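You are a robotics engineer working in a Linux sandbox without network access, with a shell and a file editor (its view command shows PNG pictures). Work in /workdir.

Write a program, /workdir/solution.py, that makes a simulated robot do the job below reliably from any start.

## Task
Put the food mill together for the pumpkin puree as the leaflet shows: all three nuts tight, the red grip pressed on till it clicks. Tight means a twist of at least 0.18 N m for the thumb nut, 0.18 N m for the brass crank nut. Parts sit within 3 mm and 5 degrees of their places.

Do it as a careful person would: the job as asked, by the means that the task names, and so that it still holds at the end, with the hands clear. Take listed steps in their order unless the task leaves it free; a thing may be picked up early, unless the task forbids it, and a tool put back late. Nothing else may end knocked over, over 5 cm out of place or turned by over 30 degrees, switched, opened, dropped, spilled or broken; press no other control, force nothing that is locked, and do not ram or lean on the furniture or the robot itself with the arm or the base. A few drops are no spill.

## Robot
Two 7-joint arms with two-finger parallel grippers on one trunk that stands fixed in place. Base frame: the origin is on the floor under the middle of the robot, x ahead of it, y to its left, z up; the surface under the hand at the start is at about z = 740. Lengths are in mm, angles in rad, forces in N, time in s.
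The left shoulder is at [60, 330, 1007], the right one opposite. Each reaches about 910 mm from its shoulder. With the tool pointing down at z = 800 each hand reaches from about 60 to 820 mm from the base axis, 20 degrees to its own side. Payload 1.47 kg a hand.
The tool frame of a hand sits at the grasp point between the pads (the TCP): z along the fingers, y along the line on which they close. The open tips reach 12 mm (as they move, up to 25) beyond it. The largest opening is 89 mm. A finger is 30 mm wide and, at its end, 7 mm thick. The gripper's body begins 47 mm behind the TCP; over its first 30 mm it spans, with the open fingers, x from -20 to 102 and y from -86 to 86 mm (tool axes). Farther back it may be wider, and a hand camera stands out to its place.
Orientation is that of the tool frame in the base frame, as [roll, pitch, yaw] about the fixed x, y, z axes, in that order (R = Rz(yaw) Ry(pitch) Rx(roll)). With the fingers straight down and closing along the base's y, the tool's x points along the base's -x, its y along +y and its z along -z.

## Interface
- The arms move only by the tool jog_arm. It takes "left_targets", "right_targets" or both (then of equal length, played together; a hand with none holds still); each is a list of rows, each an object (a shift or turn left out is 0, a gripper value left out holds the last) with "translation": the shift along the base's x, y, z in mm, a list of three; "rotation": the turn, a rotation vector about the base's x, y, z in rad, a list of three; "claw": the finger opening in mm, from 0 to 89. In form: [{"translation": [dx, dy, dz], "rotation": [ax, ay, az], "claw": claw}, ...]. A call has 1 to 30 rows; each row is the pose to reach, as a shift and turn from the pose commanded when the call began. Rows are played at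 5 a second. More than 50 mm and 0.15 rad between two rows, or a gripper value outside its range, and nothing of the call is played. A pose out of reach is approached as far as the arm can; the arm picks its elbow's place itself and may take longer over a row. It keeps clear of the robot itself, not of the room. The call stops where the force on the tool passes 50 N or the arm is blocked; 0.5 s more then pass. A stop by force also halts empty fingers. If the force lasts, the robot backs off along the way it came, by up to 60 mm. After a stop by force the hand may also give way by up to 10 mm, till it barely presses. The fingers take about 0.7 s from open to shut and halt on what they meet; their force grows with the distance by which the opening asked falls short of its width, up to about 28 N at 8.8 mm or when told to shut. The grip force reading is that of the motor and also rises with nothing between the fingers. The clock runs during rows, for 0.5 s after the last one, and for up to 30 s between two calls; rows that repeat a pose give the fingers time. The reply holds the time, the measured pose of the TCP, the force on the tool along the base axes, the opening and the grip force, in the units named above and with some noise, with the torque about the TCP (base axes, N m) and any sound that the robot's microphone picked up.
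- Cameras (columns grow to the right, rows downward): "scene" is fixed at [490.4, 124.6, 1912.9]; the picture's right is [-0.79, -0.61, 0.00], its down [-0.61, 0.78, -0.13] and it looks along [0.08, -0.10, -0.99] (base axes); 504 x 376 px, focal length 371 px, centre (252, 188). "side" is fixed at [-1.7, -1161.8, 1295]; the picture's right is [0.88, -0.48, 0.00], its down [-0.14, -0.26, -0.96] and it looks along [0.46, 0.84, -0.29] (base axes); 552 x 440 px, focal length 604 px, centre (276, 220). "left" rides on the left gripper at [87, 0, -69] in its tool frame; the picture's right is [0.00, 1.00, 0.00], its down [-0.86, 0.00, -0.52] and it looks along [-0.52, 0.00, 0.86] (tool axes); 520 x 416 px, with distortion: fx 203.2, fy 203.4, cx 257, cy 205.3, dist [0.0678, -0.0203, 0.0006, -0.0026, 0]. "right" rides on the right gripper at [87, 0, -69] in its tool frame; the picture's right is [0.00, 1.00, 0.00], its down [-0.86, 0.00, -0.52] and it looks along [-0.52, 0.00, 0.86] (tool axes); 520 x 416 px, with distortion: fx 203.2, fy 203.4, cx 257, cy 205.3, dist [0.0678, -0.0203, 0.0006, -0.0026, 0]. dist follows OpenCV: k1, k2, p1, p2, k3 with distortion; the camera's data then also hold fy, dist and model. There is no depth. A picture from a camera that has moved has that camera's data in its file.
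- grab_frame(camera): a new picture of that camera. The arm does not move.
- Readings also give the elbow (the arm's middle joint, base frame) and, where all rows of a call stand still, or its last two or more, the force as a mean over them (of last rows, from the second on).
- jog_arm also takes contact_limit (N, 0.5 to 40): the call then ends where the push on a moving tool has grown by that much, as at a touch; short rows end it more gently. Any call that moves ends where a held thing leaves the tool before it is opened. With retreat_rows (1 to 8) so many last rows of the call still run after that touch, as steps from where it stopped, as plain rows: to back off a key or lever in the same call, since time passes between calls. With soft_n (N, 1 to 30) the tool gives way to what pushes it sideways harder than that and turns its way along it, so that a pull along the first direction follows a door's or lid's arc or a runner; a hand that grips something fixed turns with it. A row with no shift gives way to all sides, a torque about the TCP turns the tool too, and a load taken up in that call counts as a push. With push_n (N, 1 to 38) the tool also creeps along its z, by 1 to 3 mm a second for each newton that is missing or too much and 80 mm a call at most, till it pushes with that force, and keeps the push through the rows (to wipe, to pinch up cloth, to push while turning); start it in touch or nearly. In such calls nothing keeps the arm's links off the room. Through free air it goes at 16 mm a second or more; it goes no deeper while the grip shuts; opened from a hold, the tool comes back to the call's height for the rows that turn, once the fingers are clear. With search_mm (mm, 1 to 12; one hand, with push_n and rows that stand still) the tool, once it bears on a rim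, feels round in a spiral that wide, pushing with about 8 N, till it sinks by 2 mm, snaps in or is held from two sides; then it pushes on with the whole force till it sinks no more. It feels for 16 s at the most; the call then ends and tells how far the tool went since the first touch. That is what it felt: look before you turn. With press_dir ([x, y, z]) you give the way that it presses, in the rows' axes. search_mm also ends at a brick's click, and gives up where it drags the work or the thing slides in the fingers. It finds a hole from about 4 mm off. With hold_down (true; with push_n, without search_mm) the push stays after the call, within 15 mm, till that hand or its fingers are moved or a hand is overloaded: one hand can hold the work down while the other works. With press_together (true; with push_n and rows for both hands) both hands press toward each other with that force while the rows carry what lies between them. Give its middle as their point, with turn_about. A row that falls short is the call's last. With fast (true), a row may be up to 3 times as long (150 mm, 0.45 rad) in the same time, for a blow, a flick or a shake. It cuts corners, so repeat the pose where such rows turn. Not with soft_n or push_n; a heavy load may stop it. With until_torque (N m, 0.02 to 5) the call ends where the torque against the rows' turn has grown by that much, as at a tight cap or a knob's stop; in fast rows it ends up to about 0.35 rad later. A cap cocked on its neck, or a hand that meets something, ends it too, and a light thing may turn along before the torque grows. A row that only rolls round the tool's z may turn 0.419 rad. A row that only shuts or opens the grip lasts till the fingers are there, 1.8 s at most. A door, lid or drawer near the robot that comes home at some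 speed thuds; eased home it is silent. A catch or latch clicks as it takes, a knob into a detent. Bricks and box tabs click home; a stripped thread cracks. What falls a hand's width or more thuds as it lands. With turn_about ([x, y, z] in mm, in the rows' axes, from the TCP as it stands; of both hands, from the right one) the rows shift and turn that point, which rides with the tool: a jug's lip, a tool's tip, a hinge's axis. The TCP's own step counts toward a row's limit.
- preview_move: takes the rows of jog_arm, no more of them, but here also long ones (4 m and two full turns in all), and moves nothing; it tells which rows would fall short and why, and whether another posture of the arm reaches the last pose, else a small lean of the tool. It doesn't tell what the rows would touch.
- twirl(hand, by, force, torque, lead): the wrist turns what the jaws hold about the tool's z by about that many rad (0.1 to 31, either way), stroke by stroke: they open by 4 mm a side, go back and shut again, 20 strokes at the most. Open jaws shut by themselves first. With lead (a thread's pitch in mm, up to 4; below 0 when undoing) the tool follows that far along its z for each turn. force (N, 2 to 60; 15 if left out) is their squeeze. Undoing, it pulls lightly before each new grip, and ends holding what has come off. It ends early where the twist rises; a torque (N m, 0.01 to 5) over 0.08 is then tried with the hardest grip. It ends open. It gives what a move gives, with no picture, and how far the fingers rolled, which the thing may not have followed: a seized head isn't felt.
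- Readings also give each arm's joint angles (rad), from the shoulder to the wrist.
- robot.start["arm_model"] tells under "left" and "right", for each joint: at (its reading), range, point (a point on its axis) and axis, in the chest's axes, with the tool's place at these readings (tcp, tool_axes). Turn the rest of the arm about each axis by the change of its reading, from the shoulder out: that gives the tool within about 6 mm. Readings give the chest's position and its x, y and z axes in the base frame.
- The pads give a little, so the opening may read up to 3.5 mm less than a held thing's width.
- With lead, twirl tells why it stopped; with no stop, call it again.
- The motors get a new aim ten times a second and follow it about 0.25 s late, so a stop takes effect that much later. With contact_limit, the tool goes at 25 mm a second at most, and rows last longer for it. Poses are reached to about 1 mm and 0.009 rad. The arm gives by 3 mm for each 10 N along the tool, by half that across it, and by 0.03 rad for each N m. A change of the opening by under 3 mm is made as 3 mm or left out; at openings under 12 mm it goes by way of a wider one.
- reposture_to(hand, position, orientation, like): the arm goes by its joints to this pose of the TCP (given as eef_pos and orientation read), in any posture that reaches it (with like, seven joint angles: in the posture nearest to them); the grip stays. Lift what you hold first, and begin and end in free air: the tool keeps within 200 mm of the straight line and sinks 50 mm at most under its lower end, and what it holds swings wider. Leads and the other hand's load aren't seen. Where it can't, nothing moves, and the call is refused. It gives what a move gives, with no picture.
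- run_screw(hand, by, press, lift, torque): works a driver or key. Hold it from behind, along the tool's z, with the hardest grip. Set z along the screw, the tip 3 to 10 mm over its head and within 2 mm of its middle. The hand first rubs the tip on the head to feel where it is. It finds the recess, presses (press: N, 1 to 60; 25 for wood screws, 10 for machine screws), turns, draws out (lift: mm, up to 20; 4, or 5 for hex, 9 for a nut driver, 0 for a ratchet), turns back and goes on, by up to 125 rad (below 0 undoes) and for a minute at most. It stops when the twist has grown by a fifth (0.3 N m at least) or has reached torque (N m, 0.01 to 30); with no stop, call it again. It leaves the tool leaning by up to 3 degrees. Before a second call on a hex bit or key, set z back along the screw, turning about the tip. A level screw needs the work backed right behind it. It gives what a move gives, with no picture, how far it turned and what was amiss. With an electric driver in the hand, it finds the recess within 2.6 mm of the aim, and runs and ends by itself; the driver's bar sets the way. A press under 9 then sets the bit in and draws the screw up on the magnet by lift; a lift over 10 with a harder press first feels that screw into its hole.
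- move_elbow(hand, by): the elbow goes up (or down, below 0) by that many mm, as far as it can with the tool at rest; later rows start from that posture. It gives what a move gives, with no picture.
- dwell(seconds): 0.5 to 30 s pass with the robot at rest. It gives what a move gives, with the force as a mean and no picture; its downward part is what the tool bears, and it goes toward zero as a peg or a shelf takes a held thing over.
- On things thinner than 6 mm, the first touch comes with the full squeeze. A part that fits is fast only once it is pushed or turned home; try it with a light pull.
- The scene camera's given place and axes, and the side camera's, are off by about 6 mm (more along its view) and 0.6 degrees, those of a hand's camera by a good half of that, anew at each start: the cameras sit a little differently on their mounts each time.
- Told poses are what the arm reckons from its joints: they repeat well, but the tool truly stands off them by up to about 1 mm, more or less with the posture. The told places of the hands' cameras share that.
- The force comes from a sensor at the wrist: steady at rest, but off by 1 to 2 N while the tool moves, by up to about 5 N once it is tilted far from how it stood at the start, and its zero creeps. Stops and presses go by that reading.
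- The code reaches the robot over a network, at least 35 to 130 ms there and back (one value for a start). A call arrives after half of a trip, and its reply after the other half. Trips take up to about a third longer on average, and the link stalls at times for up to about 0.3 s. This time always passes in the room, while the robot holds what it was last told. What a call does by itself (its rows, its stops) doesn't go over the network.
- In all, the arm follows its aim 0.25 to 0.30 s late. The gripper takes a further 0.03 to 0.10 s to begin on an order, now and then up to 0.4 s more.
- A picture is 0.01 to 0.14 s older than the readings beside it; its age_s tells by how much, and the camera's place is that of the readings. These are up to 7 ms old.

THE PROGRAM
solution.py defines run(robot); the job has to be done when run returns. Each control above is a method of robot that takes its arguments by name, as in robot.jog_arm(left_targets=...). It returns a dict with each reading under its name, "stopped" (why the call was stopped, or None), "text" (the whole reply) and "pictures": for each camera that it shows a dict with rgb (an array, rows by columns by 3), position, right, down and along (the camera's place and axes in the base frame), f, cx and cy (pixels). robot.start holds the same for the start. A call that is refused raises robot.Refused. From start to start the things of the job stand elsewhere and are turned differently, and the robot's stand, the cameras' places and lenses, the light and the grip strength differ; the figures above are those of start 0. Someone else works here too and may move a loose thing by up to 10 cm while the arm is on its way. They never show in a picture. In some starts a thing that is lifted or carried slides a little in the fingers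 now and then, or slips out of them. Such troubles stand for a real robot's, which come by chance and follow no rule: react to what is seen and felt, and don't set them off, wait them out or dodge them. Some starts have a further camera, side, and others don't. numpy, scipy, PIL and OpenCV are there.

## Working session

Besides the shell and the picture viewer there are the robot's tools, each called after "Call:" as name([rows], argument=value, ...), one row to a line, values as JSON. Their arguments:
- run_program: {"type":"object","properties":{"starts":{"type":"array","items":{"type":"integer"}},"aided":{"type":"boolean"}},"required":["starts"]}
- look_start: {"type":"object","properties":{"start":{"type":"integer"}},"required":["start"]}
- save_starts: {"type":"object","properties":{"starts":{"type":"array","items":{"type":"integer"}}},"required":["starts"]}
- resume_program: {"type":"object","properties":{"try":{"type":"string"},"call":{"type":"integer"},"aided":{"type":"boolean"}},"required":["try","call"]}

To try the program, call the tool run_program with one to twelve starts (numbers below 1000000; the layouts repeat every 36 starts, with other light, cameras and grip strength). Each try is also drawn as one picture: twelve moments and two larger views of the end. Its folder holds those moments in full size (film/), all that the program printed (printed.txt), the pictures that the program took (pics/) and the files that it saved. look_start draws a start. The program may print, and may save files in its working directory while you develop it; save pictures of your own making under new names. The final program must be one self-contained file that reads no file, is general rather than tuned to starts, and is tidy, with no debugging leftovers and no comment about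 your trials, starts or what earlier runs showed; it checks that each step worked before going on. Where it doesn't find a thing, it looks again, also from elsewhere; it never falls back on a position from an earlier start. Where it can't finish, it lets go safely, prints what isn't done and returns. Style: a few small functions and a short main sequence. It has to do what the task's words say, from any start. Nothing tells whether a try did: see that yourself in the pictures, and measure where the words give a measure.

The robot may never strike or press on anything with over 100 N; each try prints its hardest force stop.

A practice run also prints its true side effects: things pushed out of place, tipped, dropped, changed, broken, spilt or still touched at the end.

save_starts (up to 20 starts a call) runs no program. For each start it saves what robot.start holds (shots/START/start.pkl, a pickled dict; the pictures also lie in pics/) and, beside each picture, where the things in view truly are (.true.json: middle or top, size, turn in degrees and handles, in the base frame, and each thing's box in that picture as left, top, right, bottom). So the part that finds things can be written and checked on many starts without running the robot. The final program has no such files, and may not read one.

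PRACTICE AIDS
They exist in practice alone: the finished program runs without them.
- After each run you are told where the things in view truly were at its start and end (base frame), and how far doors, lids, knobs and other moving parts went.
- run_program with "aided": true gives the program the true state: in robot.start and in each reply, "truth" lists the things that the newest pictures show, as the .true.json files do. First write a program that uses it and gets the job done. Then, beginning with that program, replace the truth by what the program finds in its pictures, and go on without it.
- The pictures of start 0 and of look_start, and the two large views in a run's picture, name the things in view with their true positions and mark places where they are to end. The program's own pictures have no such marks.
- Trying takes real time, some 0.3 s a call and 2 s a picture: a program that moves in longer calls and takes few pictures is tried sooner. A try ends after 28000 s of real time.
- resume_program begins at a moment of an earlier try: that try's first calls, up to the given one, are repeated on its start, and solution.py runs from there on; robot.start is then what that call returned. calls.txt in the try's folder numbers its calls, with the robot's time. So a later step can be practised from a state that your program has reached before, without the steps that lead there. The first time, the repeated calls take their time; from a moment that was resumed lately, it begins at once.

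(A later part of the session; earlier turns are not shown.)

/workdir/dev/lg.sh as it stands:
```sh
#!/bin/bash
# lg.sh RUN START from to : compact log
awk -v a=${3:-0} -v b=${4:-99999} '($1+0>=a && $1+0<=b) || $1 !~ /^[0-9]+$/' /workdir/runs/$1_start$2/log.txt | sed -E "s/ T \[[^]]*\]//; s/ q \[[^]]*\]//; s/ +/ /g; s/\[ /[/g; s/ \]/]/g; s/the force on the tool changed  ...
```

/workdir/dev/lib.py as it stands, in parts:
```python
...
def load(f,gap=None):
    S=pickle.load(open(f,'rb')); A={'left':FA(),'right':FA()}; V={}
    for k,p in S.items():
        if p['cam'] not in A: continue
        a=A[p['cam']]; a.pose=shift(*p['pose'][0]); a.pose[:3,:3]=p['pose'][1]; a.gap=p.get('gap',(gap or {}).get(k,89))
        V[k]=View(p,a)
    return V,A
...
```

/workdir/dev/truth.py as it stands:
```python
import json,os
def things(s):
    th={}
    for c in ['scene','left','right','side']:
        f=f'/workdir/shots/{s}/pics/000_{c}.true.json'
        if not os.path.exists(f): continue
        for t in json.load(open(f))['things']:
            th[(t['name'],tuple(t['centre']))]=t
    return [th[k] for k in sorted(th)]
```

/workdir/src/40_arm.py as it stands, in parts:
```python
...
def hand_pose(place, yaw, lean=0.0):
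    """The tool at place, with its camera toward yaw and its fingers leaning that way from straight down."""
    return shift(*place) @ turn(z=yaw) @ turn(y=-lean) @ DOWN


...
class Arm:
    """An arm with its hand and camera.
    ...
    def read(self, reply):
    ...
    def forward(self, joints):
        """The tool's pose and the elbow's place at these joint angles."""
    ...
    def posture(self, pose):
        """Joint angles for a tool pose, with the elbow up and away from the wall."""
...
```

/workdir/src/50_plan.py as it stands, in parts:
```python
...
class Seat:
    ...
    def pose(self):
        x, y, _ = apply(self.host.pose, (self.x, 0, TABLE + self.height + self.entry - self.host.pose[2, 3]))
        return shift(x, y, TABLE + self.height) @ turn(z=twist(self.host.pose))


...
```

Call:
run_program(starts=[40,41,56,57,60,61,65,39], aided=true)

```text
start 40: the program ran to its end; ended at 1267 s after 862 calls; force stops 0; side effects: none; picture: runs/027_start40/film.png
truly, at the start (base frame, mm): food mill bowl middle [627.0, 15.0, 806.0], turned -90.0 degrees; sieve disc middle [438.0, 127.0, 750.0], turned -101.0 degrees; mill paddle middle [500.0, -263.0, 802.0], turned -16.0 degrees; bearing sleeve middle [611.0, -269.0, 771.0], turned 161.0 degrees; cross bar middle [585.0, 376.0, 758.0], turned 14.0 degrees; mill crank middle [654.0, 295.0, 756.0], turned 124.0 degrees; thumb nut middle [599.0, -211.0, 755.0], turned 3.0 degrees; thumb nut middle [877.0, -241.0, 747.0], turned 149.0 degrees; brass crank nut middle [599.0, -156.0, 752.0], turned -172.0 degrees; crank grip middle [709.0, 199.0, 753.0], turned -26.0 degrees; mill parts board middle [615.0, -234.0, 750.0], turned -89.0 degrees; clear panel cover middle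 [605.0, -395.0, 768.0], turned 0.0 degrees
truly, at the end (base frame, mm): food mill bowl middle [637.0, 45.0, 806.0], turned -120.0 degrees; sieve disc middle [615.0, 30.0, 784.0], turned -131.0 degrees; mill paddle middle [627.0, 21.0, 830.0], turned -127.0 degrees; bearing sleeve middle [615.0, 30.0, 830.0], turned 137.0 degrees; cross bar middle [615.0, 29.0, 857.0], turned -120.0 degrees; mill crank middle [599.0, 1.0, 875.0], turned -120.0 degrees; thumb nut middle [561.0, -63.0, 867.0], turned -59.0 degrees; thumb nut middle [667.0, 121.0, 867.0], turned 106.0 degrees; brass crank nut middle [615.0, 29.0, 881.0], turned 45.0 degrees; crank grip middle [582.0, -29.0, 893.0], turned 117.0 degrees; clear panel cover middle [605.0, -395.0, 768.0], turned 0.0 degrees; ribbed rest middle [591.0, 351.0, 747.0], turned -75.0 degrees; mill parts board middle [614.0, -242.0, 750.0], turned -87.0 degrees
Trying again: the bowl is not where it was.

start 41: the program ran to its end; ended at 1019 s after 655 calls; force stops 0; side effects: none; picture: runs/027_start41/film.png
truly, at the start (base frame, mm): food mill bowl middle [677.0, 65.0, 806.0], turned -90.0 degrees; sieve disc middle [490.0, 223.0, 750.0], turned -70.0 degrees; mill paddle middle [686.0, -142.0, 802.0], turned -174.0 degrees; bearing sleeve middle [849.0, -202.0, 763.0], turned 148.0 degrees; cross bar middle [680.0, 418.0, 758.0], turned -8.0 degrees; mill crank middle [781.0, 292.0, 752.0], turned 175.0 degrees; thumb nut middle [545.0, -111.0, 750.0], turned -127.0 degrees; thumb nut middle [808.0, -277.0, 747.0], turned -11.0 degrees; brass crank nut middle [494.0, 87.0, 747.0], turned 86.0 degrees; crank grip middle [604.0, 528.0, 753.0], turned -135.0 degrees; fuse holder middle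 [655.0, -760.0, 749.0], turned -90.0 degrees
truly, at the end (base frame, mm): food mill bowl middle [675.0, 63.0, 806.0], turned -93.0 degrees; sieve disc middle [663.0, 40.0, 784.0], turned -88.0 degrees; mill paddle middle [678.0, 39.0, 830.0], turned -90.0 degrees; bearing sleeve middle [663.0, 38.0, 830.0], turned 119.0 degrees; cross bar middle [663.0, 38.0, 857.0], turned -93.0 degrees; mill crank middle [662.0, 5.0, 875.0], turned -92.0 degrees; thumb nut middle [657.0, -68.0, 867.0], turned -124.0 degrees; thumb nut middle [667.0, 144.0, 867.0], turned 4.0 degrees; brass crank nut middle [663.0, 38.0, 881.0], turned -47.0 degrees; crank grip middle [661.0, -29.0, 893.0], turned 121.0 degrees

start 56: the program ran to its end; ended at 212 s after 131 calls; force stops 0; side effects: none; picture: runs/027_start56/film.png
truly, at the start (base frame, mm): food mill bowl middle [677.0, -84.0, 806.0], turned -90.0 degrees; sieve disc middle [501.0, 13.0, 750.0], turned -69.0 degrees; mill paddle middle [545.0, -371.0, 802.0], turned 171.0 degrees; bearing sleeve middle [800.0, -450.0, 763.0], turned 63.0 degrees; cross bar middle [597.0, 274.0, 758.0], turned 2.0 degrees; mill crank middle [636.0, 369.0, 752.0], turned -5.0 degrees; thumb nut middle [643.0, -268.0, 755.0], turned -105.0 degrees; thumb nut middle [714.0, -344.0, 755.0], turned -51.0 degrees; brass crank nut middle [655.0, -337.0, 755.0], turned 83.0 degrees; crank grip middle [742.0, 105.0, 753.0], turned 117.0 degrees; mill parts board middle [612.0, -332.0, 750.0], turned -89.0 degrees; clear panel cover middle [655.0, -495.0, 768.0], turned 0.0 degrees
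truly, at the end (base frame, mm): food mill bowl middle [677.0, -84.0, 806.0], turned -90.0 degrees; sieve disc middle [501.0, 13.0, 750.0], turned -69.0 degrees; mill paddle middle [545.0, -371.0, 802.0], turned 171.0 degrees; bearing sleeve middle [800.0, -450.0, 763.0], turned 63.0 degrees; cross bar middle [597.0, 274.0, 758.0], turned 2.0 degrees; mill crank middle [636.0, 369.0, 752.0], turned -5.0 degrees; thumb nut middle [643.0, -268.0, 755.0], turned -105.0 degrees; thumb nut middle [714.0, -344.0, 755.0], turned -51.0 degrees; brass crank nut middle [655.0, -337.0, 755.0], turned 83.0 degrees; crank grip middle [742.0, 105.0, 753.0], turned 117.0 degrees; ribbed rest middle [598.0, 249.0, 747.0], turned -88.0 degrees; mill parts board middle [612.0, -332.0, 750.0], turned -89.0 degrees; leaflet middle [931.0, -135.0, 873.0], turned -90.0 degrees
Trying again: the sieve disc is not where it was.
Trying again: the sieve disc is not where it was.
Trying again: the sieve disc is not where it was.
Trying again: the sieve disc is not where it was.
CRASH ^^^^^^^^^^^^^^^^^^^
  File "solution.py", line 1737, in g
    r = f(*a, **kw)
  File "solution.py", line 1447, in carry
    pick(arm, part, grasp, views, avoid)
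    ~~~~^^^^^^^^^^^^^^^^^^^^^^^^^^^^^^^^
  File "solution.py", line 1743, in g
    raise RuntimeError('dev guard')
RuntimeError: dev guard

start 57: the program ran to its end; ended at 917 s after 568 calls; force stops 0; side effects: ml crank is still touched; ml crank nut is still touched; picture: runs/027_start57/film.png
truly, at the start (base frame, mm): food mill bowl middle [628.0, -94.0, 806.0], turned -90.0 degrees; sieve disc middle [571.0, 108.0, 750.0], turned -90.0 degrees; mill paddle middle [377.0, -272.0, 794.0], turned -176.0 degrees; bearing sleeve middle [601.0, -385.0, 771.0], turned -14.0 degrees; cross bar middle [671.0, 271.0, 758.0], turned -7.0 degrees; mill crank middle [603.0, 365.0, 752.0], turned -166.0 degrees; thumb nut middle [474.0, -113.0, 747.0], turned 77.0 degrees; thumb nut middle [623.0, -338.0, 755.0], turned -4.0 degrees; brass crank nut middle [671.0, -292.0, 755.0], turned 29.0 degrees; crank grip middle [456.0, 242.0, 753.0], turned -37.0 degrees
truly, at the end (base frame, mm): food mill bowl middle [624.0, -93.0, 806.0], turned -92.0 degrees; sieve disc middle [611.0, -119.0, 783.0], turned -138.0 degrees; mill paddle middle [626.0, -119.0, 830.0], turned -94.0 degrees; bearing sleeve middle [611.0, -118.0, 830.0], turned -1.0 degrees; cross bar middle [611.0, -118.0, 857.0], turned -92.0 degrees; mill crank middle [610.0, -150.0, 875.0], turned -92.0 degrees; thumb nut middle [616.0, -12.0, 867.0], turned 7.0 degrees; thumb nut middle [608.0, -224.0, 867.0], turned -30.0 degrees; brass crank nut middle [612.0, -117.0, 886.0], turned 19.0 degrees; crank grip middle [456.0, 242.0, 753.0], turned -37.0 degrees; mill parts board middle [584.0, -332.0, 750.0], turned -89.0 degrees; leaflet middle [866.0, -131.0, 873.0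], turned -88.0 degrees; clear panel cover middle [605.0, -495.0, 768.0], turned 0.0 degrees; ribbed rest middle [669.0, 244.0, 747.0], turned -95.0 degrees
Trying again: the sieve disc is not where it was.
Trying again: the sieve disc is not where it was.
Trying again: the sieve disc is not where it was.
Trying again: the sieve disc is not where it was.
CRASH 
  File "solution.py", line 1737, in g
    r = f(*a, **kw)
  File "solution.py", line 1540, in fasten_crank
    screw(helper.other, nut, arc, 14, most=33)
    ~~~~~^^^^^^^^^^^^^^^^^^^^^^^^^^^^^^^^^^^^^
  File "solution.py", line 1743, in g
    raise RuntimeError('dev guard')
RuntimeError: dev guard

start 60: the program ran to its end; ended at 1042 s after 631 calls; force stops 0; side effects: none; picture: runs/027_start60/film.png
truly, at the start (base frame, mm): food mill bowl middle [668.0, 52.0, 806.0], turned -89.0 degrees; sieve disc middle [476.0, 215.0, 750.0], turned -90.0 degrees; mill paddle middle [526.0, -190.0, 795.0], turned -38.0 degrees; bearing sleeve middle [679.0, -255.0, 763.0], turned -23.0 degrees; cross bar middle [684.0, 460.0, 758.0], turned -6.0 degrees; mill crank middle [745.0, 255.0, 752.0], turned 166.0 degrees; thumb nut middle [850.0, -246.0, 747.0], turned 16.0 degrees; thumb nut middle [790.0, -282.0, 747.0], turned -26.0 degrees; brass crank nut middle [652.0, -160.0, 755.0], turned 117.0 degrees; crank grip middle [509.0, 80.0, 753.0], turned -66.0 degrees
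truly, at the end (base frame, mm): food mill bowl middle [666.0, 49.0, 806.0], turned -92.0 degrees; sieve disc middle [652.0, 26.0, 784.0], turned -108.0 degrees; mill paddle middle [668.0, 24.0, 830.0], turned -95.0 degrees; bearing sleeve middle [653.0, 26.0, 830.0], turned -62.0 degrees; cross bar middle [653.0, 24.0, 857.0], turned -92.0 degrees; mill crank middle [652.0, -8.0, 875.0], turned -93.0 degrees; thumb nut middle [658.0, 130.0, 867.0], turned 31.0 degrees; thumb nut middle [649.0, -82.0, 867.0], turned -64.0 degrees; brass crank nut middle [653.0, 25.0, 881.0], turned -42.0 degrees; crank grip middle [650.0, -42.0, 893.0], turned 148.0 degrees

start 61: the program ran to its end; ended at 10 s after 5 calls; force stops 0; side effects: none; picture: runs/027_start61/film.png
truly, at the start (base frame, mm): food mill bowl middle [677.0, -34.0, 806.0], turned -90.0 degrees; sieve disc middle [506.0, 83.0, 750.0], turned -86.0 degrees; mill paddle middle [586.0, -298.0, 802.0], turned -91.0 degrees; bearing sleeve middle [505.0, -335.0, 771.0], turned -155.0 degrees; cross bar middle [780.0, 351.0, 758.0], turned 18.0 degrees; mill crank middle [740.0, 279.0, 767.0], turned 173.0 degrees; thumb nut middle [500.0, -143.0, 747.0], turned 59.0 degrees; thumb nut middle [663.0, -224.0, 749.0], turned -14.0 degrees; brass crank nut middle [506.0, -255.0, 755.0], turned -165.0 degrees; crank grip middle [646.0, 180.0, 753.0], turned -152.0 degrees
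truly, at the end (base frame, mm): food mill bowl middle [677.0, -34.0, 806.0], turned -90.0 degrees; sieve disc middle [506.0, 83.0, 750.0], turned -86.0 degrees; mill paddle middle [586.0, -298.0, 802.0], turned -91.0 degrees; bearing sleeve middle [505.0, -335.0, 771.0], turned -155.0 degrees; cross bar middle [780.0, 351.0, 758.0], turned 18.0 degrees; mill crank middle [740.0, 279.0, 767.0], turned 173.0 degrees; thumb nut middle [500.0, -143.0, 747.0], turned 59.0 degrees; thumb nut middle [663.0, -224.0, 749.0], turned -14.0 degrees; brass crank nut middle [506.0, -255.0, 755.0], turned -165.0 degrees; crank grip middle [646.0, 180.0, 753.0], turned -152.0 degrees; mill parts board middle [627.0, -298.0, 750.0], turned -91.0 degrees
Not done: sieve disc, paddle, sleeve, cross bar, first thumb nut, second thumb nut, crank, brass nut, red grip (the left hand fell short (stopped (left hand): the arm was blocked; the commanded pose is now the measured one)).

start 65: the program ran to its end; ended at 1426 s after 925 calls; force stops 0; side effects: none; picture: runs/027_start65/film.png
truly, at the start (base frame, mm): food mill bowl middle [610.0, -95.0, 806.0], turned -88.0 degrees; sieve disc middle [546.0, 117.0, 750.0], turned -84.0 degrees; mill paddle middle [575.0, -325.0, 802.0], turned -90.0 degrees; bearing sleeve middle [506.0, -303.0, 771.0], turned -85.0 degrees; cross bar middle [625.0, 296.0, 758.0], turned 17.0 degrees; mill crank middle [730.0, 250.0, 757.0], turned 52.0 degrees; thumb nut middle [669.0, -408.0, 747.0], turned -4.0 degrees; thumb nut middle [368.0, -197.0, 747.0], turned 180.0 degrees; brass crank nut middle [811.0, -403.0, 747.0], turned -43.0 degrees; crank grip middle [443.0, -100.0, 753.0], turned 109.0 degrees;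 clear panel cover middle [605.0, -495.0, 768.0], turned 0.0 degrees; mill parts board middle [615.0, -325.0, 750.0], turned -90.0 degrees
truly, at the end (base frame, mm): food mill bowl middle [609.0, -98.0, 806.0], turned -92.0 degrees; sieve disc middle [597.0, -121.0, 784.0], turned -138.0 degrees; mill paddle middle [612.0, -123.0, 830.0], turned -94.0 degrees; bearing sleeve middle [597.0, -122.0, 830.0], turned -77.0 degrees; cross bar middle [596.0, -123.0, 857.0], turned -92.0 degrees; mill crank middle [596.0, -156.0, 875.0], turned -92.0 degrees; thumb nut middle [601.0, -18.0, 867.0], turned -74.0 degrees; thumb nut middle [593.0, -229.0, 867.0], turned 148.0 degrees; brass crank nut middle [597.0, -123.0, 881.0], turned -114.0 degrees; crank grip middle [594.0, -190.0, 893.0], turned 179.0 degrees; mill parts board middle [624.0, -329.0, 750.0], turned -90.0 degrees; clear panel cover middle [605.0, -499.0, 768.0], turned -2.0 degrees
Trying again: the right hand fell short (out of reach).
Trying again: the fingers do not get round the second thumb nut.
Trying again: the fingers do not get round the crank.
Trying again: the fingers do not get round the crank.

start 39: the program ran to its end; ended at 1253 s after 834 calls; force stops 0; side effects: none; picture: runs/027_start39/film.png
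truly, at the start (base frame, mm): food mill bowl middle [614.0, 55.0, 806.0], turned -91.0 degrees; sieve disc middle [545.0, 255.0, 750.0], turned -90.0 degrees; mill paddle middle [560.0, -228.0, 802.0], turned 10.0 degrees; bearing sleeve middle [668.0, -161.0, 771.0], turned 83.0 degrees; cross bar middle [606.0, 411.0, 758.0], turned -1.0 degrees; mill crank middle [690.0, 482.0, 752.0], turned 0.0 degrees; thumb nut middle [548.0, -141.0, 755.0], turned 141.0 degrees; thumb nut middle [782.0, -203.0, 747.0], turned -8.0 degrees; brass crank nut middle [805.0, -268.0, 747.0], turned 69.0 degrees; crank grip middle [709.0, 281.0, 753.0], turned 21.0 degrees; ribbed rest middle [605.0, 386.0, 747.0], turned -91.0 degrees
truly, at the end (base frame, mm): food mill bowl middle [606.0, 57.0, 806.0], turned -92.0 degrees; sieve disc middle [593.0, 34.0, 784.0], turned -105.0 degrees; mill paddle middle [609.0, 35.0, 830.0], turned -85.0 degrees; bearing sleeve middle [594.0, 33.0, 830.0], turned 106.0 degrees; cross bar middle [594.0, 32.0, 857.0], turned -92.0 degrees; mill crank middle [600.0, 1.0, 875.0], turned -80.0 degrees; thumb nut middle [590.0, -74.0, 867.0], turned -107.0 degrees; thumb nut middle [597.0, 138.0, 867.0], turned -46.0 degrees; brass crank nut middle [595.0, 33.0, 881.0], turned 73.0 degrees; crank grip middle [513.0, -276.0, 753.0], turned 119.0 degrees; clear panel cover middle [611.0, -354.0, 768.0], turned 0.0 degrees; mill parts board middle [610.0, -172.0, 750.0], turned -90.0 degrees; ribbed rest middle [606.0, 388.0, 747.0], turned -92.0 degrees
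Trying again: the red grip is not seen on its seat.
Trying again: the fingers do not get round the red grip.
Trying again: the fingers do not get round the red grip.
Trying again: the fingers do not get round the red grip.
CRASH ^^^^^^^^^^^^^^^^^^^
  File "solution.py", line 1737, in g
    r = f(*a, **kw)
  File "solution.py", line 1447, in carry
    pick(arm, part, grasp, views, avoid)
    ~~~~^^^^^^^^^^^^^^^^^^^^^^^^^^^^^^^^
  File "solution.py", line 1743, in g
    raise RuntimeError('dev guard')
RuntimeError: dev guard
```

```bash
cd /workdir; for s in 40 41 56 57 60 61 65 39; do echo == $s; grep FAILED runs/027_start$s/log.txt | uniq -w 4 | cut -c1-200; done; cat dev/ev.sh dev/seg.sh dev/tq.sh; echo; cut -c1-330 runs/027_start61/log.txt | head -20
```

```text
== 40
 459 t703 w1509     FAILED in insert the bowl is not where it was
== 41
== 56
  47 t94 w189     FAILED in pick the sieve disc is not where it was
  68 t125 w236     FAILED in pick the sieve disc is not where it was
  89 t154 w285     FAILED in pick the sieve disc is not where it was
 110 t182 w334     FAILED in pick the sieve disc is not where it was
 131 t212 w386     FAILED in pick the sieve disc is not where it was
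== 57
  48 t96 w199     FAILED in pick the sieve disc is not where it was
  69 t129 w243     FAILED in pick the sieve disc is not where it was
  90 t163 w300     FAILED in pick the sieve disc is not where it was
 111 t196 w355     FAILED in pick the sieve disc is not where it was
 568 t917 w1929     FAILED in screw the left hand fell short (out of reach)
== 60
== 61
== 65
 285 t468 w999     FAILED in insert the right hand fell short (out of reach)
 335 t535 w1112     FAILED in pick the fingers do not get round the second thumb nut
 507 t781 w1605     FAILED in pick the fingers do not get round the crank
 531 t815 w1652     FAILED in pick the fingers do not get round the crank
== 39
 703 t1060 w2438    FAILED in carry the red grip is not seen on its seat
 754 t1139 w2549     FAILED in pick the fingers do not get round the red grip
 778 t1172 w2597     FAILED in pick the fingers do not get round the red grip
 806 t1213 w2672     FAILED in pick the fingers do not get round the red grip
 834 t1253 w2740     FAILED in pick the fingers do not get round the red grip
#!/bin/bash
# ev.sh RUN START from to : events only
W=${W:-150} X="refit_mill|load match|TQ|> pick|= insert|> locate|FAILED in carry${X:+|$X}" /workdir/dev/seg.sh $1 $2 $3 $4 | grep -E '^ *[0-9]+ (=|>|FAILED|REF)'
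#!/bin/bash
# seg.sh RUN START from to : log without looks, repostures and tracebacks
/workdir/dev/lg.sh $1 $2 $3 $4 | grep -E '^ *[0-9]+ t' | grep -v -E "look| rep |${X:-zzzz}" | sed -E 's/ Ey [-0-9.]+//; s/, / /g; s/\["stopped in row [0-9]+ \([a-z]+ hand\): //; s/ t[0-9]+ / /; s/refit_//'
#!/bin/bash
grep -E 'TQ|> screw|FAILED in screw' /workdir/runs/$1_start$2/log.txt | sed -E 's/ +/ /g; s/ t[0-9]+ w[0-9]+//; s/ gap / g/; s/ bowl .*paddle/ p/; s/ TQ//; s/ tq//; s/ nut / n/; s/ crank / c/; s/ z / z/' | awk -v b=${3:-0} '/screw/{printf "\n%s\n",$0; next} {printf "%s %s %s %s %s %s %s%s %s|",$2,$3,$4,$5,$6,"",$7,$8,$9}'; echo

   1 t4 w5  . r rep  [ 309.4 -330.  1064.3] [-179.7   -0.1    0.1] F [0.4, 0.1, 0.2] T [-0.02, 0.06, 0.0] g 88.9 q [ 0.  -0.8 -0.   2.4  0.   1.5 -0. ] Ey -330.0 
   2 t5 w6  . r 2  [ 310.9 -329.4 1060. ] [179.6   0.2  -0.3] F [0.0, -0.2, 0.0] T [0.03, 0.01, 0.01] g 88.9 q [-0.  -0.8  0.   2.4 -0.   1.5  0. ] Ey -329.0 
   3 t7 w9  . l rep  [ 417.6  184.2 1060. ] [-171.8   -2.2 -140. ] F [0.0, 0.0, -0.2] T [-0.01, -0.01, 0.0] g 88.9 q [ 1.1 -0.5 -0.6  2.2 -0.2  1.3 -1.9] Ey 436.1 ['the left forearm leant on something, up to 28 N', 'stopped (left hand): the arm was blocked; the commanded pose is now the measured one']
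   4 t8 w11  . l 4  [ 417.6  184.3 1060. ] [-171.8   -2.2 -140.1] F [0.0, 0.0, 0.0] T [0.0, 0.0, 0.0] g 88.9 q [ 1.1 -0.5 -0.6  2.2 -0.2  1.3 -1.9] Ey 436.1 ['the left forearm leant on something, up to 7 N']
   5 t10 w14  . l rep  [ 413.7  190.9 1060.6] [-172.5   -2.7 -134.8] F [0.3, 0.1, -0.3] T [-0.01, 0.03, 0.0] g 88.9 q [ 1.  -0.5 -0.5  2.2 -0.2  1.3 -1.8] Ey 427.0 ['the left forearm leant on something, up to 39 N', 'hardest press of base, trunk or arm so far: 39 N', 'stopped (left hand): the arm was blocked (forearm on somethin
   5 t10 w14  END
```

View /workdir/runs/027_start61/film.png

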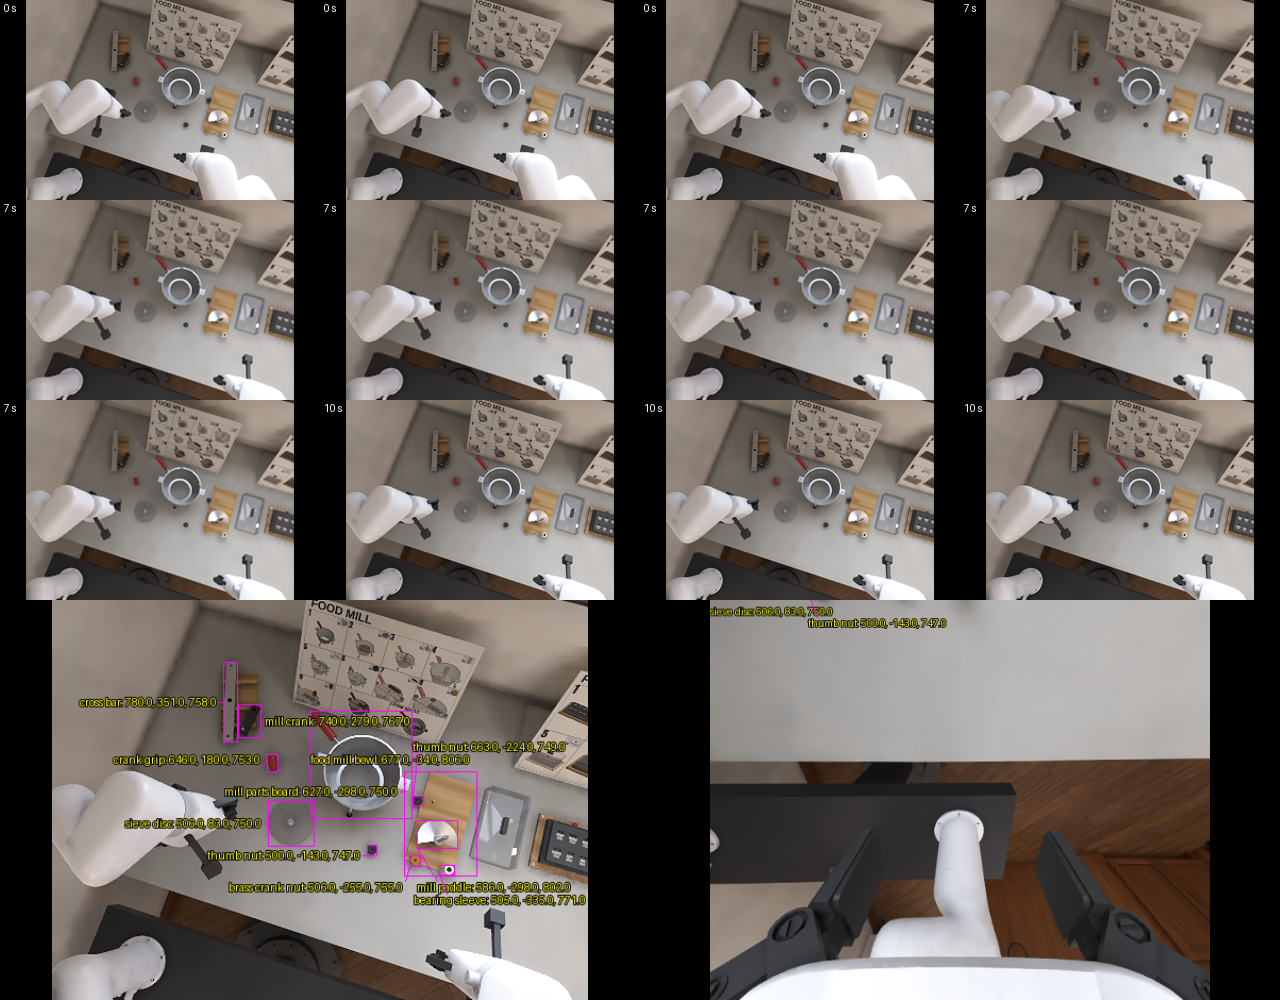

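```bash
cd /workdir; export OMP_NUM_THREADS=1; cat dev/p3.py | head -40; ls runs/027_start61; cat runs/027_start61/calls.txt | cut -c1-400; grep -h find_wall runs/0*/log.txt -H | awk '{print $1, $NF}' | sed 's/runs.//; s/.log.*://' | sort -t t -k3 | awk '{printf "%s %s; ", $1, $NF}'
```

```text
exec(open('/workdir/dev/lib.py').read())
def mkarms(s,wall=None):
    st=pickle.load(open(f'/workdir/shots/{s%36}/start.pkl','rb')); rb=types.SimpleNamespace(start=st)
    arms=Arm(rb,'left'),Arm(rb,'right'); arms[0].other,arms[1].other=arms[1],arms[0]
    for a in arms: a.wall=wall or 600
    return arms
if __name__=='__main__':
    V=views_of('024',40,[434,436,439]); restore(V[439]); arms=mkarms(40,596)
    part=CRANK; views=[V[434],V[436]]
    sweep=Sweep(views,(part.place[:2]-90,part.place[:2]+90),known())
    hold=HOLDS[part]; ground=Ground(known(part)); floor=max(apply(part.pose,part.points)[:,2].min(),TABLE)
    G,C=map(np.array,zip(*hold.grasps(part.pose,floor))); H=part.pose@G; goal=SEATS[part].pose
    cl=sweep.clutter(apply(H,hand_points(hold.opening)[0]),floor); a=arms[0]
    e1=effort(a,H,ground,hold.opening,40); e2=effort(a,H@APPROACH,ground,hold.opening,40); e3=effort(a,goal@G,ground,hold.opening,46)
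    for i in range(len(G)): print(G[i][:3,3].round(0),'%.2f cl %.2f e %.2f %.2f %.2f'%(C[i],cl[i],e1[i],e2[i],e3[i]), np.degrees(twist(G[i]@DOWN)).round())
calls.txt
film
film.png
log.txt
pics
printed.txt
solution.py
views.pkl
1 3.7 s reposture_to
2 4.7 s jog_arm
3 6.7 s reposture_to
4 8.2 s jog_arm
5 10.2 s reposture_to
017_start0 547; 017_start0 547; 018_start1 544; 026_start112 595; 026_start118 547; 017_start12 643; 017_start12 643; 018_start12 646; 017_start16 496; 017_start16 496; 018_start16 496; 018_start2 595; 017_start23 595; 017_start23 595; 018_start23 595; 018_start27 595; 017_start28 547; 017_start28 547; 018_start34 547; 018_start35 592; 024_start37 544; 025_start37 544; 019_start38 595; 027_start39 643; 024_start40 595; 025_start40 595; 026_start40 595; 027_start40 598; 025_start41 643; 027_start41 643; 024_start43 496; 025_start43 496; 025_start44 547; 024_start45 646; 025_start45 646; 025_start46 544; 026_start46 544; 024_start46 547; 024_start52 496; 025_start52 496; 027_start56 496; 027_start57 496; 027_start60 646; 024_start63 592; 027_start65 496; 026_start66 547; 026_start68 544; 017_start7 496; 017_start7 496; 018_start7 496; 024_start70 547; 019_start71 592; 026_start76 595; 026_start82 544; 018_start9 646; 
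```

Call:
save_starts(starts=[61,56,57])

```text
shots/61: start.pkl, pics/000_scene.true.json, pics/000_right.true.json, pics/000_left.true.json, pics/000_side.true.json
shots/56: start.pkl, pics/000_scene.true.json, pics/000_right.true.json, pics/000_left.true.json, pics/000_side.true.json
shots/57: start.pkl, pics/000_scene.true.json, pics/000_right.true.json, pics/000_left.true.json, pics/000_side.true.json
```

```bash
cd /workdir; export OMP_NUM_THREADS=1; cat dev/lib.py; cat > dev/e1.py <<'E'
exec(open('/workdir/dev/lib.py').read())
import glob
def arms_of(s):
    st=pickle.load(open(f'/workdir/shots/{s}/start.pkl','rb')); rb=types.SimpleNamespace(start=st)
    arms=Arm(rb,'left'),Arm(rb,'right'); arms[0].other,arms[1].other=arms[1],arms[0]
    return arms,st
for s in [61]+list(range(36)):
    arms,st=arms_of(s); a=arms[0]
    tgt=hand_pose((400,300,1000+60),0,0.3+400/3000)
    q=a.posture(tgt)
    E=[a.forward(b)[1][1] for b in np.linspace(a.joints,q,9)]
    bowl=[t for t in __import__('json').load(open(f'/workdir/shots/{s}/pics/000_scene.true.json')) if 0] 
    print(s, np.round(a.joints,2), np.round(a.pose[:3,3]), st['left_elbow'], 'E',np.round(E), 'R',st['right_elbow'][1])
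E
python3 dev/e1.py 2>&1 | cut -c1-200
```

```text
import sys,glob,pickle,time,types
sys.path.insert(0,'/workdir/dev')
exec(''.join(open(f).read() for f in sorted(glob.glob('/workdir/src/[1-8]*.py'))))
np.set_printoptions(precision=2,suppress=True,linewidth=200)
from truth import things
def fake(): return types.SimpleNamespace(camera_error=np.eye(4),gap=89,pose=None)
class FA:
    def __init__(s): s.camera_error=np.eye(4); s.gap=89
def load(f,gap=None):
    S=pickle.load(open(f,'rb')); A={'left':FA(),'right':FA()}; V={}
    for k,p in S.items():
        if p['cam'] not in A: continue
        a=A[p['cam']]; a.pose=shift(*p['pose'][0]); a.pose[:3,:3]=p['pose'][1]; a.gap=p.get('gap',(gap or {}).get(k,89))
        V[k]=View(p,a)
    return V,A
def overlay(v,items,size=None,out=400,others=(),full=False):
    us=[v.project(apply(M,shown_edges(t,M,v,[o for o in others if o is not t])[:,:3])) for t,M in items]; u=np.vstack(us)
    im=v.lens['rgb'][...,::-1].copy()
    if full:
        s=full; A=np.array([[s,0,(s-1)/2],[0,s,(s-1)/2]],float); sz=(int(520*s),int(416*s))
        im[(v.clear==0)&(cv2.dilate(v.clear,np.ones((3,3)))>0)]=(255,0,0)
    else:
        c=v.project(apply(items[0][1],items[0][0].middle)); size=size or (np.abs(u-c).max()*2+16 if len(u) else 60); s=out/size; sz=(out,out)
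        A=np.array([[s,0,out/2-c[0]*s],[0,s,out/2-c[1]*s]])
    im=cv2.warpAffine(im,A,sz,flags=cv2.INTER_CUBIC)
    for q in u*s+A[:,2]: cv2.circle(im,tuple(np.round(q*8).astype(int)),6 if full else 9,(0,255,0),-1,cv2.LINE_AA,3)
    return im
def sheet(ims,cols,name='a'):
    ims=list(ims)+[ims[0]*0]*(-len(ims)%cols)
    cv2.imwrite(f'/workdir/v/{name}.png',np.vstack([np.hstack(ims[i:i+cols]) for i in range(0,len(ims),cols)]))
def true_bowl(s):
    t=[t for t in things(s) if t['name']=='food mill bowl'][0]
    return shift(*t['centre'][:2],740)@turn(z=radians(t['yaw']))@shift(25.5,-11)
def show(M): return '%s rv%s'%(M[:3,3],np.degrees(rotation_vector(M)))
def views_of(run,s,ns=None):
    """views from a run's views.pkl: dict n -> View (with .rec)"""
    f=open(f'/workdir/runs/{run}_start{s}/views.pkl','rb'); V={}; A={'left':FA(),'right':FA()}
    while True:
        try: r=pickle.load(f)
        except EOFError: break
        if ns is not None and r['n'] not in ns: continue
        p=dict(r['picture']); p['rgb']=cv2.imdecode(p['rgb'],1); a=FA(); a.pose=r['pose']; a.gap=r['gap']; a.camera_error=r['error']
        v=View(p,a); v.rec=r; V[r['n']]=v
    return V
def restore(v):
    for t,p,m in zip(THINGS,v.rec['poses'],v.rec['mounted']): t.pose,t.mounted=p,m
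61 [ 1.43 -0.4  -0.84  2.02 -0.3   1.41 -2.46] [ 432.  167. 1062.] [87.0, 418.2, 1290.0] E [418. 431. 437. 435. 425. 407. 380. 346. 306.] R -447.1
0 [ 0.91 -0.34 -0.25  2.06 -0.08  1.41 -2.46] [ 375.  112. 1074.] [40.0, 377.1, 1300.1] E [377. 385. 388. 387. 380. 368. 352. 331. 306.] R -446.0
1 [ 0.94 -0.38 -0.28  1.97 -0.1   1.54 -2.47] [ 368.  131. 1117.] [35.0, 387.9, 1298.0] E [388. 394. 396. 393. 385. 372. 354. 331. 306.] R -494.9
2 [ 0.68 -0.31 -0.26  2.09 -0.08  1.36 -2.69] [ 424.  186. 1057.] [36.0, 365.9, 1300.9] E [366. 372. 374. 372. 366. 356. 343. 326. 306.] R -306.1
3 [ 0.67 -0.32 -0.26  2.07 -0.08  1.39 -2.7 ] [ 422.  191. 1067.] [32.9, 367.8, 1301.1] E [368. 374. 375. 373. 367. 356. 343. 326. 306.] R -407.8
4 [ 0.68 -0.31 -0.26  2.12 -0.08  1.32 -2.69] [ 424.  186. 1044.] [37.0, 366.1, 1302.1] E [366. 372. 374. 373. 367. 357. 343. 326. 306.] R -466.0
5 [ 1.18 -0.67 -0.47  2.09 -0.29  1.66 -2.37] [ 335.  203. 1124.] [27.0, 474.1, 1266.0] E [473. 468. 458. 442. 422. 398. 369. 338. 305.] R -309.0
6 [ 0.95 -0.41 -0.3   2.07 -0.12  1.47 -2.46] [ 367.  137. 1090.] [31.8, 397.1, 1296.1] E [397. 402. 402. 397. 388. 374. 355. 332. 306.] R -449.8
7 [ 0.87 -0.27 -0.19  2.02 -0.05  1.39 -2.45] [ 382.   89. 1069.] [50.0, 358.0, 1303.1] E [358. 369. 375. 377. 373. 363. 349. 329. 306.] R -180.9
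8 [ 0.88 -0.29 -0.22  1.83 -0.06  1.6  -2.47] [ 377.  108. 1142.] [46.9, 363.1, 1303.1] E [364. 374. 380. 380. 375. 365. 350. 330. 306.] R -509.0
9 [ 1.08 -0.48 -0.4   1.99 -0.18  1.6  -2.43] [ 359.  158. 1129.] [35.1, 419.9, 1289.9] E [420. 423. 421. 414. 401. 384. 362. 335. 305.] R -390.9
10 [ 1.43 -0.37 -0.84  2.   -0.28  1.39 -2.47] [ 435.  158. 1059.] [89.0, 406.9, 1293.0] E [407. 422. 430. 431. 423. 405. 379. 346. 305.] R -445.1
11 [ 0.92 -0.17 -0.4   1.98 -0.07  1.31 -2.6 ] [ 444.  129. 1045.] [74.9, 344.0, 1304.1] E [344. 361. 372. 377. 375. 367. 352. 332. 306.] R -462.1
12 [ 0.64 -0.42 -0.28  2.16 -0.11  1.39 -2.73] [ 406.  222. 1062.] [11.0, 384.8, 1295.2] E [385. 385. 383. 377. 369. 357. 342. 325. 306.] R -412.1
13 [ 1.43 -0.35 -0.84  1.99 -0.26  1.4  -2.47] [ 436.  154. 1060.] [90.1, 402.0, 1294.1] E [402. 418. 427. 428. 421. 404. 379. 345. 305.] R -483.9
14 [ 1.49 -0.69 -0.79  1.98 -0.48  1.68 -2.37] [ 401.  231. 1115.] [83.9, 491.0, 1256.0] E [491. 493. 487. 473. 451. 422. 387. 348. 306.] R -394.0
15 [ 0.7  -0.35 -0.09  2.03 -0.03  1.46 -2.52] [ 372.  122. 1093.] [23.9, 367.0, 1300.0] E [367. 372. 374. 371. 365. 356. 342. 325. 306.] R -446.9
16 [ 0.58 -0.26  0.23  1.8   0.06  1.58 -2.34] [ 319.   28. 1139.] [33.1, 333.0, 1303.0] E [333. 342. 347. 349. 347. 341. 332. 320. 306.] R -178.0
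17 [ 0.66 -0.37 -0.26  2.1  -0.1   1.4  -2.71] [ 414.  207. 1069.] [22.0, 376.0, 1299.0] E [376. 379. 379. 375. 367. 356. 342. 325. 305.] R -425.0
18 [ 0.75 -0.21 -0.27  1.99 -0.06  1.35 -2.64] [ 439.  148. 1058.] [61.0, 347.9, 1304.0] E [348. 360. 367. 369. 366. 358. 345. 327. 306.] R -394.9
19 [ 0.68 -0.33 -0.27  2.14 -0.09  1.32 -2.7 ] [ 421.  193. 1044.] [32.0, 369.9, 1301.1] E [370. 375. 377. 374. 367. 357. 343. 326. 306.] R -419.1
20 [ 0.7  -0.27  0.11  1.78  0.03  1.63 -2.33] [ 318.   43. 1153.] [35.0, 344.0, 1303.1] E [344. 353. 359. 360. 357. 350. 339. 324. 305.] R -500.0
21 [ 0.76 -0.35 -0.14  2.03 -0.05  1.46 -2.51] [ 372.  122. 1091.] [27.0, 371.1, 1300.0] E [371. 377. 378. 376. 369. 359. 345. 327. 305.] R -175.0
22 [ 1.47 -0.6  -0.86  2.12 -0.45  1.45 -2.38] [ 415.  203. 1049.] [86.1, 471.0, 1268.2] E [471. 476. 473. 463. 444. 418. 386. 347. 306.] R -387.9
23 [ 0.91 -0.33 -0.26  1.84 -0.08  1.62 -2.48] [ 371.  125. 1148.] [41.9, 376.2, 1301.0] E [376. 384. 388. 386. 380. 368. 352. 331. 305.] R -450.2
24 [ 0.9  -0.32 -0.24  1.91 -0.08  1.54 -2.47] [ 374.  114. 1122.] [43.0, 372.0, 1301.1] E [372. 381. 385. 384. 378. 367. 351. 330. 306.] R -458.0
25 [ 0.89 -0.3  -0.22  2.02 -0.07  1.42 -2.46] [ 379.  101. 1079.] [45.0, 367.0, 1302.2] E [367. 377. 382. 382. 376. 366. 350. 330. 306.] R -458.9
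26 [ 0.64 -0.27 -0.21  2.06 -0.06  1.34 -2.69] [ 430.  172. 1054.] [44.1, 356.0, 1302.9] E [355. 363. 366. 366. 361. 353. 340. 324. 305.] R -408.0
27 [ 0.89 -0.3  -0.23  1.85 -0.07  1.59 -2.47] [ 375.  112. 1138.] [45.0, 367.9, 1302.1] E [368. 377. 382. 382. 377. 366. 350. 330. 305.] R -443.9
28 [ 0.92 -0.35 -0.26  1.87 -0.09  1.61 -2.47] [ 370.  127. 1142.] [40.0, 379.2, 1300.0] E [380. 387. 390. 389. 382. 370. 353. 331. 306.] R -492.0
29 [ 0.67 -0.24  0.16  1.79  0.04  1.58 -2.31] [ 319.   25. 1139.] [39.9, 335.0, 1304.2] E [335. 346. 352. 355. 353. 347. 337. 323. 306.] R -488.9
30 [ 0.68 -0.28 -0.04  2.04 -0.01  1.38 -2.5 ] [ 379.   96. 1068.] [37.0, 351.1, 1302.8] E [351. 359. 363. 363. 360. 352. 340. 324. 305.] R -468.9
31 [ 0.7  -0.32 -0.09  1.9  -0.03  1.56 -2.52] [ 372.  119. 1130.] [29.8, 361.0, 1301.1] E [362. 368. 371. 369. 364. 355. 342. 325. 306.] R -460.1
32 [ 0.68 -0.3  -0.05  2.02 -0.01  1.41 -2.51] [ 379.  103. 1079.] [34.2, 354.0, 1303.1] E [354. 362. 365. 365. 361. 352. 340. 324. 306.] R -503.0
33 [ 0.87 -0.27 -0.2   1.85 -0.06  1.57 -2.47] [ 378.  101. 1131.] [48.9, 359.9, 1303.0] E [360. 371. 377. 378. 374. 364. 349. 329. 306.] R -493.9
34 [ 0.7  -0.31 -0.08  1.86 -0.02  1.59 -2.52] [ 373.  117. 1140.] [33.0, 358.0, 1302.0] E [358. 365. 369. 368. 363. 354. 342. 325. 306.] R -491.8
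35 [ 1.13 -0.46 -0.43  1.92 -0.18  1.64 -2.41] [ 359.  154. 1145.] [42.9, 417.9, 1291.1] E [417. 422. 422. 416. 404. 387. 364. 337. 306.] R -459.1
```

```bash
cd /workdir; export OMP_NUM_THREADS=1; W=170 dev/seg.sh 027 56 24 48 | cut -c1-190; W=170 dev/ev.sh 027 57 30 135 | cut -c1-170; cat dev/v2.py
```

```text
 28 = calibrate True [-0.5 -3.5 3.8] [-0.5 0.3 0.1] bowl [675.7 -83.8 806.] y-89.9 t0.0 ERR [-1.3 0.2 0.] (y-90 t0)
 29 . r 2 [661. -109.3 977.7] [179.9 -0.1 117.4] F [0.3 -0.2 -0.4] g 88.8 
 32 . l 2 [578. -45.7 965.3] [-179.6 0.1 -133.3] F [-0.1 -0.1 0.2] g 88.8 
 37 = calibrate True [-2.2 0.7 -3.7] [-0.4 0.2 0.3] bowl [676.7 -86.6 806.] y-90.2 t0.0 ERR [-0.3 -2.6 0.] (y-90 t0)
 37 = find_wall 496
 37 = find 0.78 leaflet [930.9 -134.9 874.5] y0.6 t0.0 ERR [-0.1 0.1 1.5] (y-90 t0)
 37 = find 0.70 leaflet [929.8 -711.4 874.5] y0.1 t0.0 ERR [-1.2 -576.4 1.5] (y-90 t0)
 37 = find 0.27 sieve disc [501. 12.5 749.3] y-0.1 t1.5 ERR [-0. -0.5 -0.7] (y-69 t0)
 37 = find 0.69 paddle [545.5 -371.5 801.1] y172.2 t0.5 ERR [0.5 -0.5 -0.9] (y171 t0)
 37 = find 0.68 cross bar [598.3 272.9 756.2] y2.1 t2.1 ERR [1.3 -1.1 -1.8] (y2 t0)
 37 = find 0.60 crank [638.4 368.3 750.3] y-4.3 t2.7 ERR [2.4 -0.7 -1.7] (y-5 t0)
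 37 = find 0.53 red grip [742.2 104. 752.9] y-18.9 t84.1 ERR [0.2 -1. -0.1] (y117 t83)
 37 = find 0.71 brass nut [655.4 -336.1 754.1] y0.8 t5.2 ERR [0.4 0.9 -0.9] (y83 t0)
 37 = find 0.84 first thumb nut [713.5 -343.7 754.2] y-8.5 t1.3 ERR [-0.5 0.3 -0.8] (y-51 t0)
 37 = find 0.77 second thumb nut [642.6 -267.5 753.8] y10.7 t3.7 ERR [-0.4 0.5 -1.2] (y-105 t0)
 37 = find 0.70 sleeve [800.1 -449.2 762.9] y-2.3 t0.5 ERR [0.1 0.8 -0.1] (y63 t0)
 37 > assemble sieve disc
 37 > locate sieve disc
 39 . l 2 [431.1 -66.9 930.3] [-179.6 -25.5 -0.1] F [-0.4 -0.4 0.0] g 88.8 
 42 = find 0.66 sieve disc [501.6 11.6 749.6] y0.1 t0.6 ERR [0.6 -1.4 -0.4] (y-69 t0)
 42 = settle sieve disc [501.9 11.6 750.5] y0.1 t0.0 ERR [0.9 -1.4 0.5] (y-69 t0)
 42 = plan_carry 0.72 right lean 8>8 yaw 45>15 goal [665.6 -112.1 773.]
 42 > pick sieve disc
 43 . l 2 [430.9 92.8 967.1] [-179.9 -25.9 -0.1] F [-0.2 -0.3 -0.2] g 88.8 
 46 . r 3 [495. 5.3 830.9] [179.9 -8.1 45.3] F [-0.2 -0.5 -0.5] g 35.6 
 47 FAILED in pick the sieve disc is not where it was
 47 FAILED in carry the sieve disc is not where it was
 48 . l 4 [309.8 329.9 1059.9] [180. -0.2 -0.2] F [0.0 -0.3 0.0] g 88.8 
 38 = calibrate True [-1.4 5.6 -9.4] [-0.2 -0. -0.1] bowl [625.9 -93.3 806.] y-90.0 t0.0 ERR [-2.1 0.7 0.] (y-90 t0)
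 38 = find_wall 496
 38 = find 0.73 leaflet [868. -131.3 874.5] y2.0 t0.0 ERR [2. -0.3 1.5] (y-88 t0)
 38 = find 0.68 leaflet [880. -711.5 874.5] y-0.0 t0.0 ERR [14. -580.5 1.5] (y-88 t0)
 38 = find 0.52 sieve disc [569.6 109.5 749.] y2.8 t0.4 ERR [-1.4 1.5 -1.] (y-90 t0)
 38 = find 0.39 paddle [376.5 -271.5 792.7] y-174.2 t0.4 ERR [-0.5 0.5 -1.3] (y-176 t0)
 38 = find 0.67 cross bar [669.6 272.3 755.9] y173.0 t0.7 ERR [-1.4 1.3 -2.1] (y-7 t0)
 38 = find 0.65 crank [600.9 365.6 751.2] y-165.9 t1.8 ERR [-2.1 0.6 -0.8] (y-166 t0)
 38 = find 0.53 red grip [456.9 241.6 753.1] y3.7 t79.9 ERR [0.9 -0.4 0.1] (y-37 t83)
 38 = find 0.70 brass nut [672.1 -291. 753.6] y-3.4 t6.3 ERR [1.1 1. -1.4] (y29 t0)
 38 = find 0.81 first thumb nut [624.2 -337.1 753.4] y8.6 t1.4 ERR [1.2 0.9 -1.6] (y-4 t0)
 38 = find 0.51 second thumb nut [474. -112.6 745.] y-3.3 t2.5 ERR [0. 0.4 -2.] (y77 t0)
 38 = find 0.73 sleeve [601.6 -384.5 770.1] y1.3 t0.4 ERR [0.6 0.5 -0.9] (y-14 t0)
 38 > assemble sieve disc
 43 = find 0.66 sieve disc [569. 109.3 750.4] y0.0 t0.5 ERR [-2. 1.3 0.4] (y-90 t0)
 43 = settle sieve disc [569.1 109.4 750.5] y0.0 t0.0 ERR [-1.9 1.4 0.5] (y-90 t0)
 43 = plan_carry 0.83 right lean 8>8 yaw 60>15 goal [614.9 -118.8 773.]
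 48 FAILED in pick the sieve disc is not where it was
 64 = find 0.67 sieve disc [568.9 109.3 750.3] y-0.0 t0.7 ERR [-2.1 1.3 0.3] (y-90 t0)
 64 = settle sieve disc [569.1 109.4 750.5] y-0.0 t0.0 ERR [-1.9 1.4 0.5] (y-90 t0)
 64 = plan_carry 0.83 right lean 8>8 yaw 60>15 goal [617.5 -119.2 773.]
 69 FAILED in pick the sieve disc is not where it was
 85 = find 0.67 sieve disc [568.7 109.4 750.2] y-0.1 t1.2 ERR [-2.3 1.4 0.2] (y-90 t0)
 85 = settle sieve disc [569.1 109.3 750.5] y-0.1 t0.0 ERR [-1.9 1.3 0.5] (y-90 t0)
 85 = plan_carry 0.83 right lean 8>8 yaw 60>15 goal [617.4 -119.2 773.]
 90 FAILED in pick the sieve disc is not where it was
 106 = find 0.67 sieve disc [568.9 109.4 750.6] y0.1 t0.2 ERR [-2.1 1.4 0.6] (y-90 t0)
 106 = settle sieve disc [569. 109.4 750.7] y0.1 t0.0 ERR [-2. 1.4 0.7] (y-90 t0)
 106 = plan_carry 0.83 right lean 8>8 yaw 60>15 goal [617.3 -119.4 773.]
 111 FAILED in pick the sieve disc is not where it was
 127 = find 0.69 sieve disc [569.1 109.4 750.5] y0.0 t0.8 ERR [-1.9 1.4 0.5] (y-90 t0)
 127 = settle sieve disc [569.3 109.4 750.6] y0.0 t0.0 ERR [-1.7 1.4 0.6] (y-90 t0)
 127 = plan_carry 0.83 right lean 8>8 yaw 60>15 goal [617.4 -119.2 773.]
 134 = pick m0.21 gap 17.9 sieve disc [569.8 109.3 750.5] y0.0 t0.0 ERR [-1.2 1.3 0.5] (y-90 t0)
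 134 > insert 
exec(open('/workdir/dev/lib.py').read())
# v2.py run:start:n:name:size ...  (crop round the thing's true place)
NM={'BOWL':'food mill bowl','DISC':'sieve disc','PADDLE':'mill paddle','BAR':'cross bar','CRANK':'mill crank','GRIP':'crank grip','BRASS_NUT':'brass crank nut','SLEEVE':'bearing sleeve','0':'thumb nut','1':'thumb nut'}
ims=[]
for a in sys.argv[1:]:
    run,s,n,name,size=a.split(':'); n=int(n); size=float(size)
    v=views_of(run,s,[n])[n]; restore(v)
    if ',' in name: c=np.array(eval(name),float); t=None
    else:
        t=globals()[name] if name in globals() else THUMB_NUTS[int(name)]
        T=v.rec['truth'][NM[name]]; c=np.array(min(T,key=lambda x:norm(np.array(x['centre'])-(t.place if t.pose is not None else 0)))['centre'])
    u=v.project(c); k=400/size; A=np.array([[k,0,200-u[0]*k],[0,k,200-u[1]*k]])
    im=cv2.warpAffine(v.lens['rgb'][...,::-1],A,(400,400),flags=cv2.INTER_CUBIC)
    if t is not None and t.pose is not None:
        for q in v.project(apply(t.pose,shown_edges(t,t.pose,v,known(t))[:,:3]))*k+A[:,2]: cv2.circle(im,tuple(np.round(q*8).astype(int)),8,(0,255,0),-1,cv2.LINE_AA,3)
    cv2.putText(im,a,(5,15),0,.5,(0,255,255)); ims.append(im)
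sheet(ims,min(len(ims),3))
```

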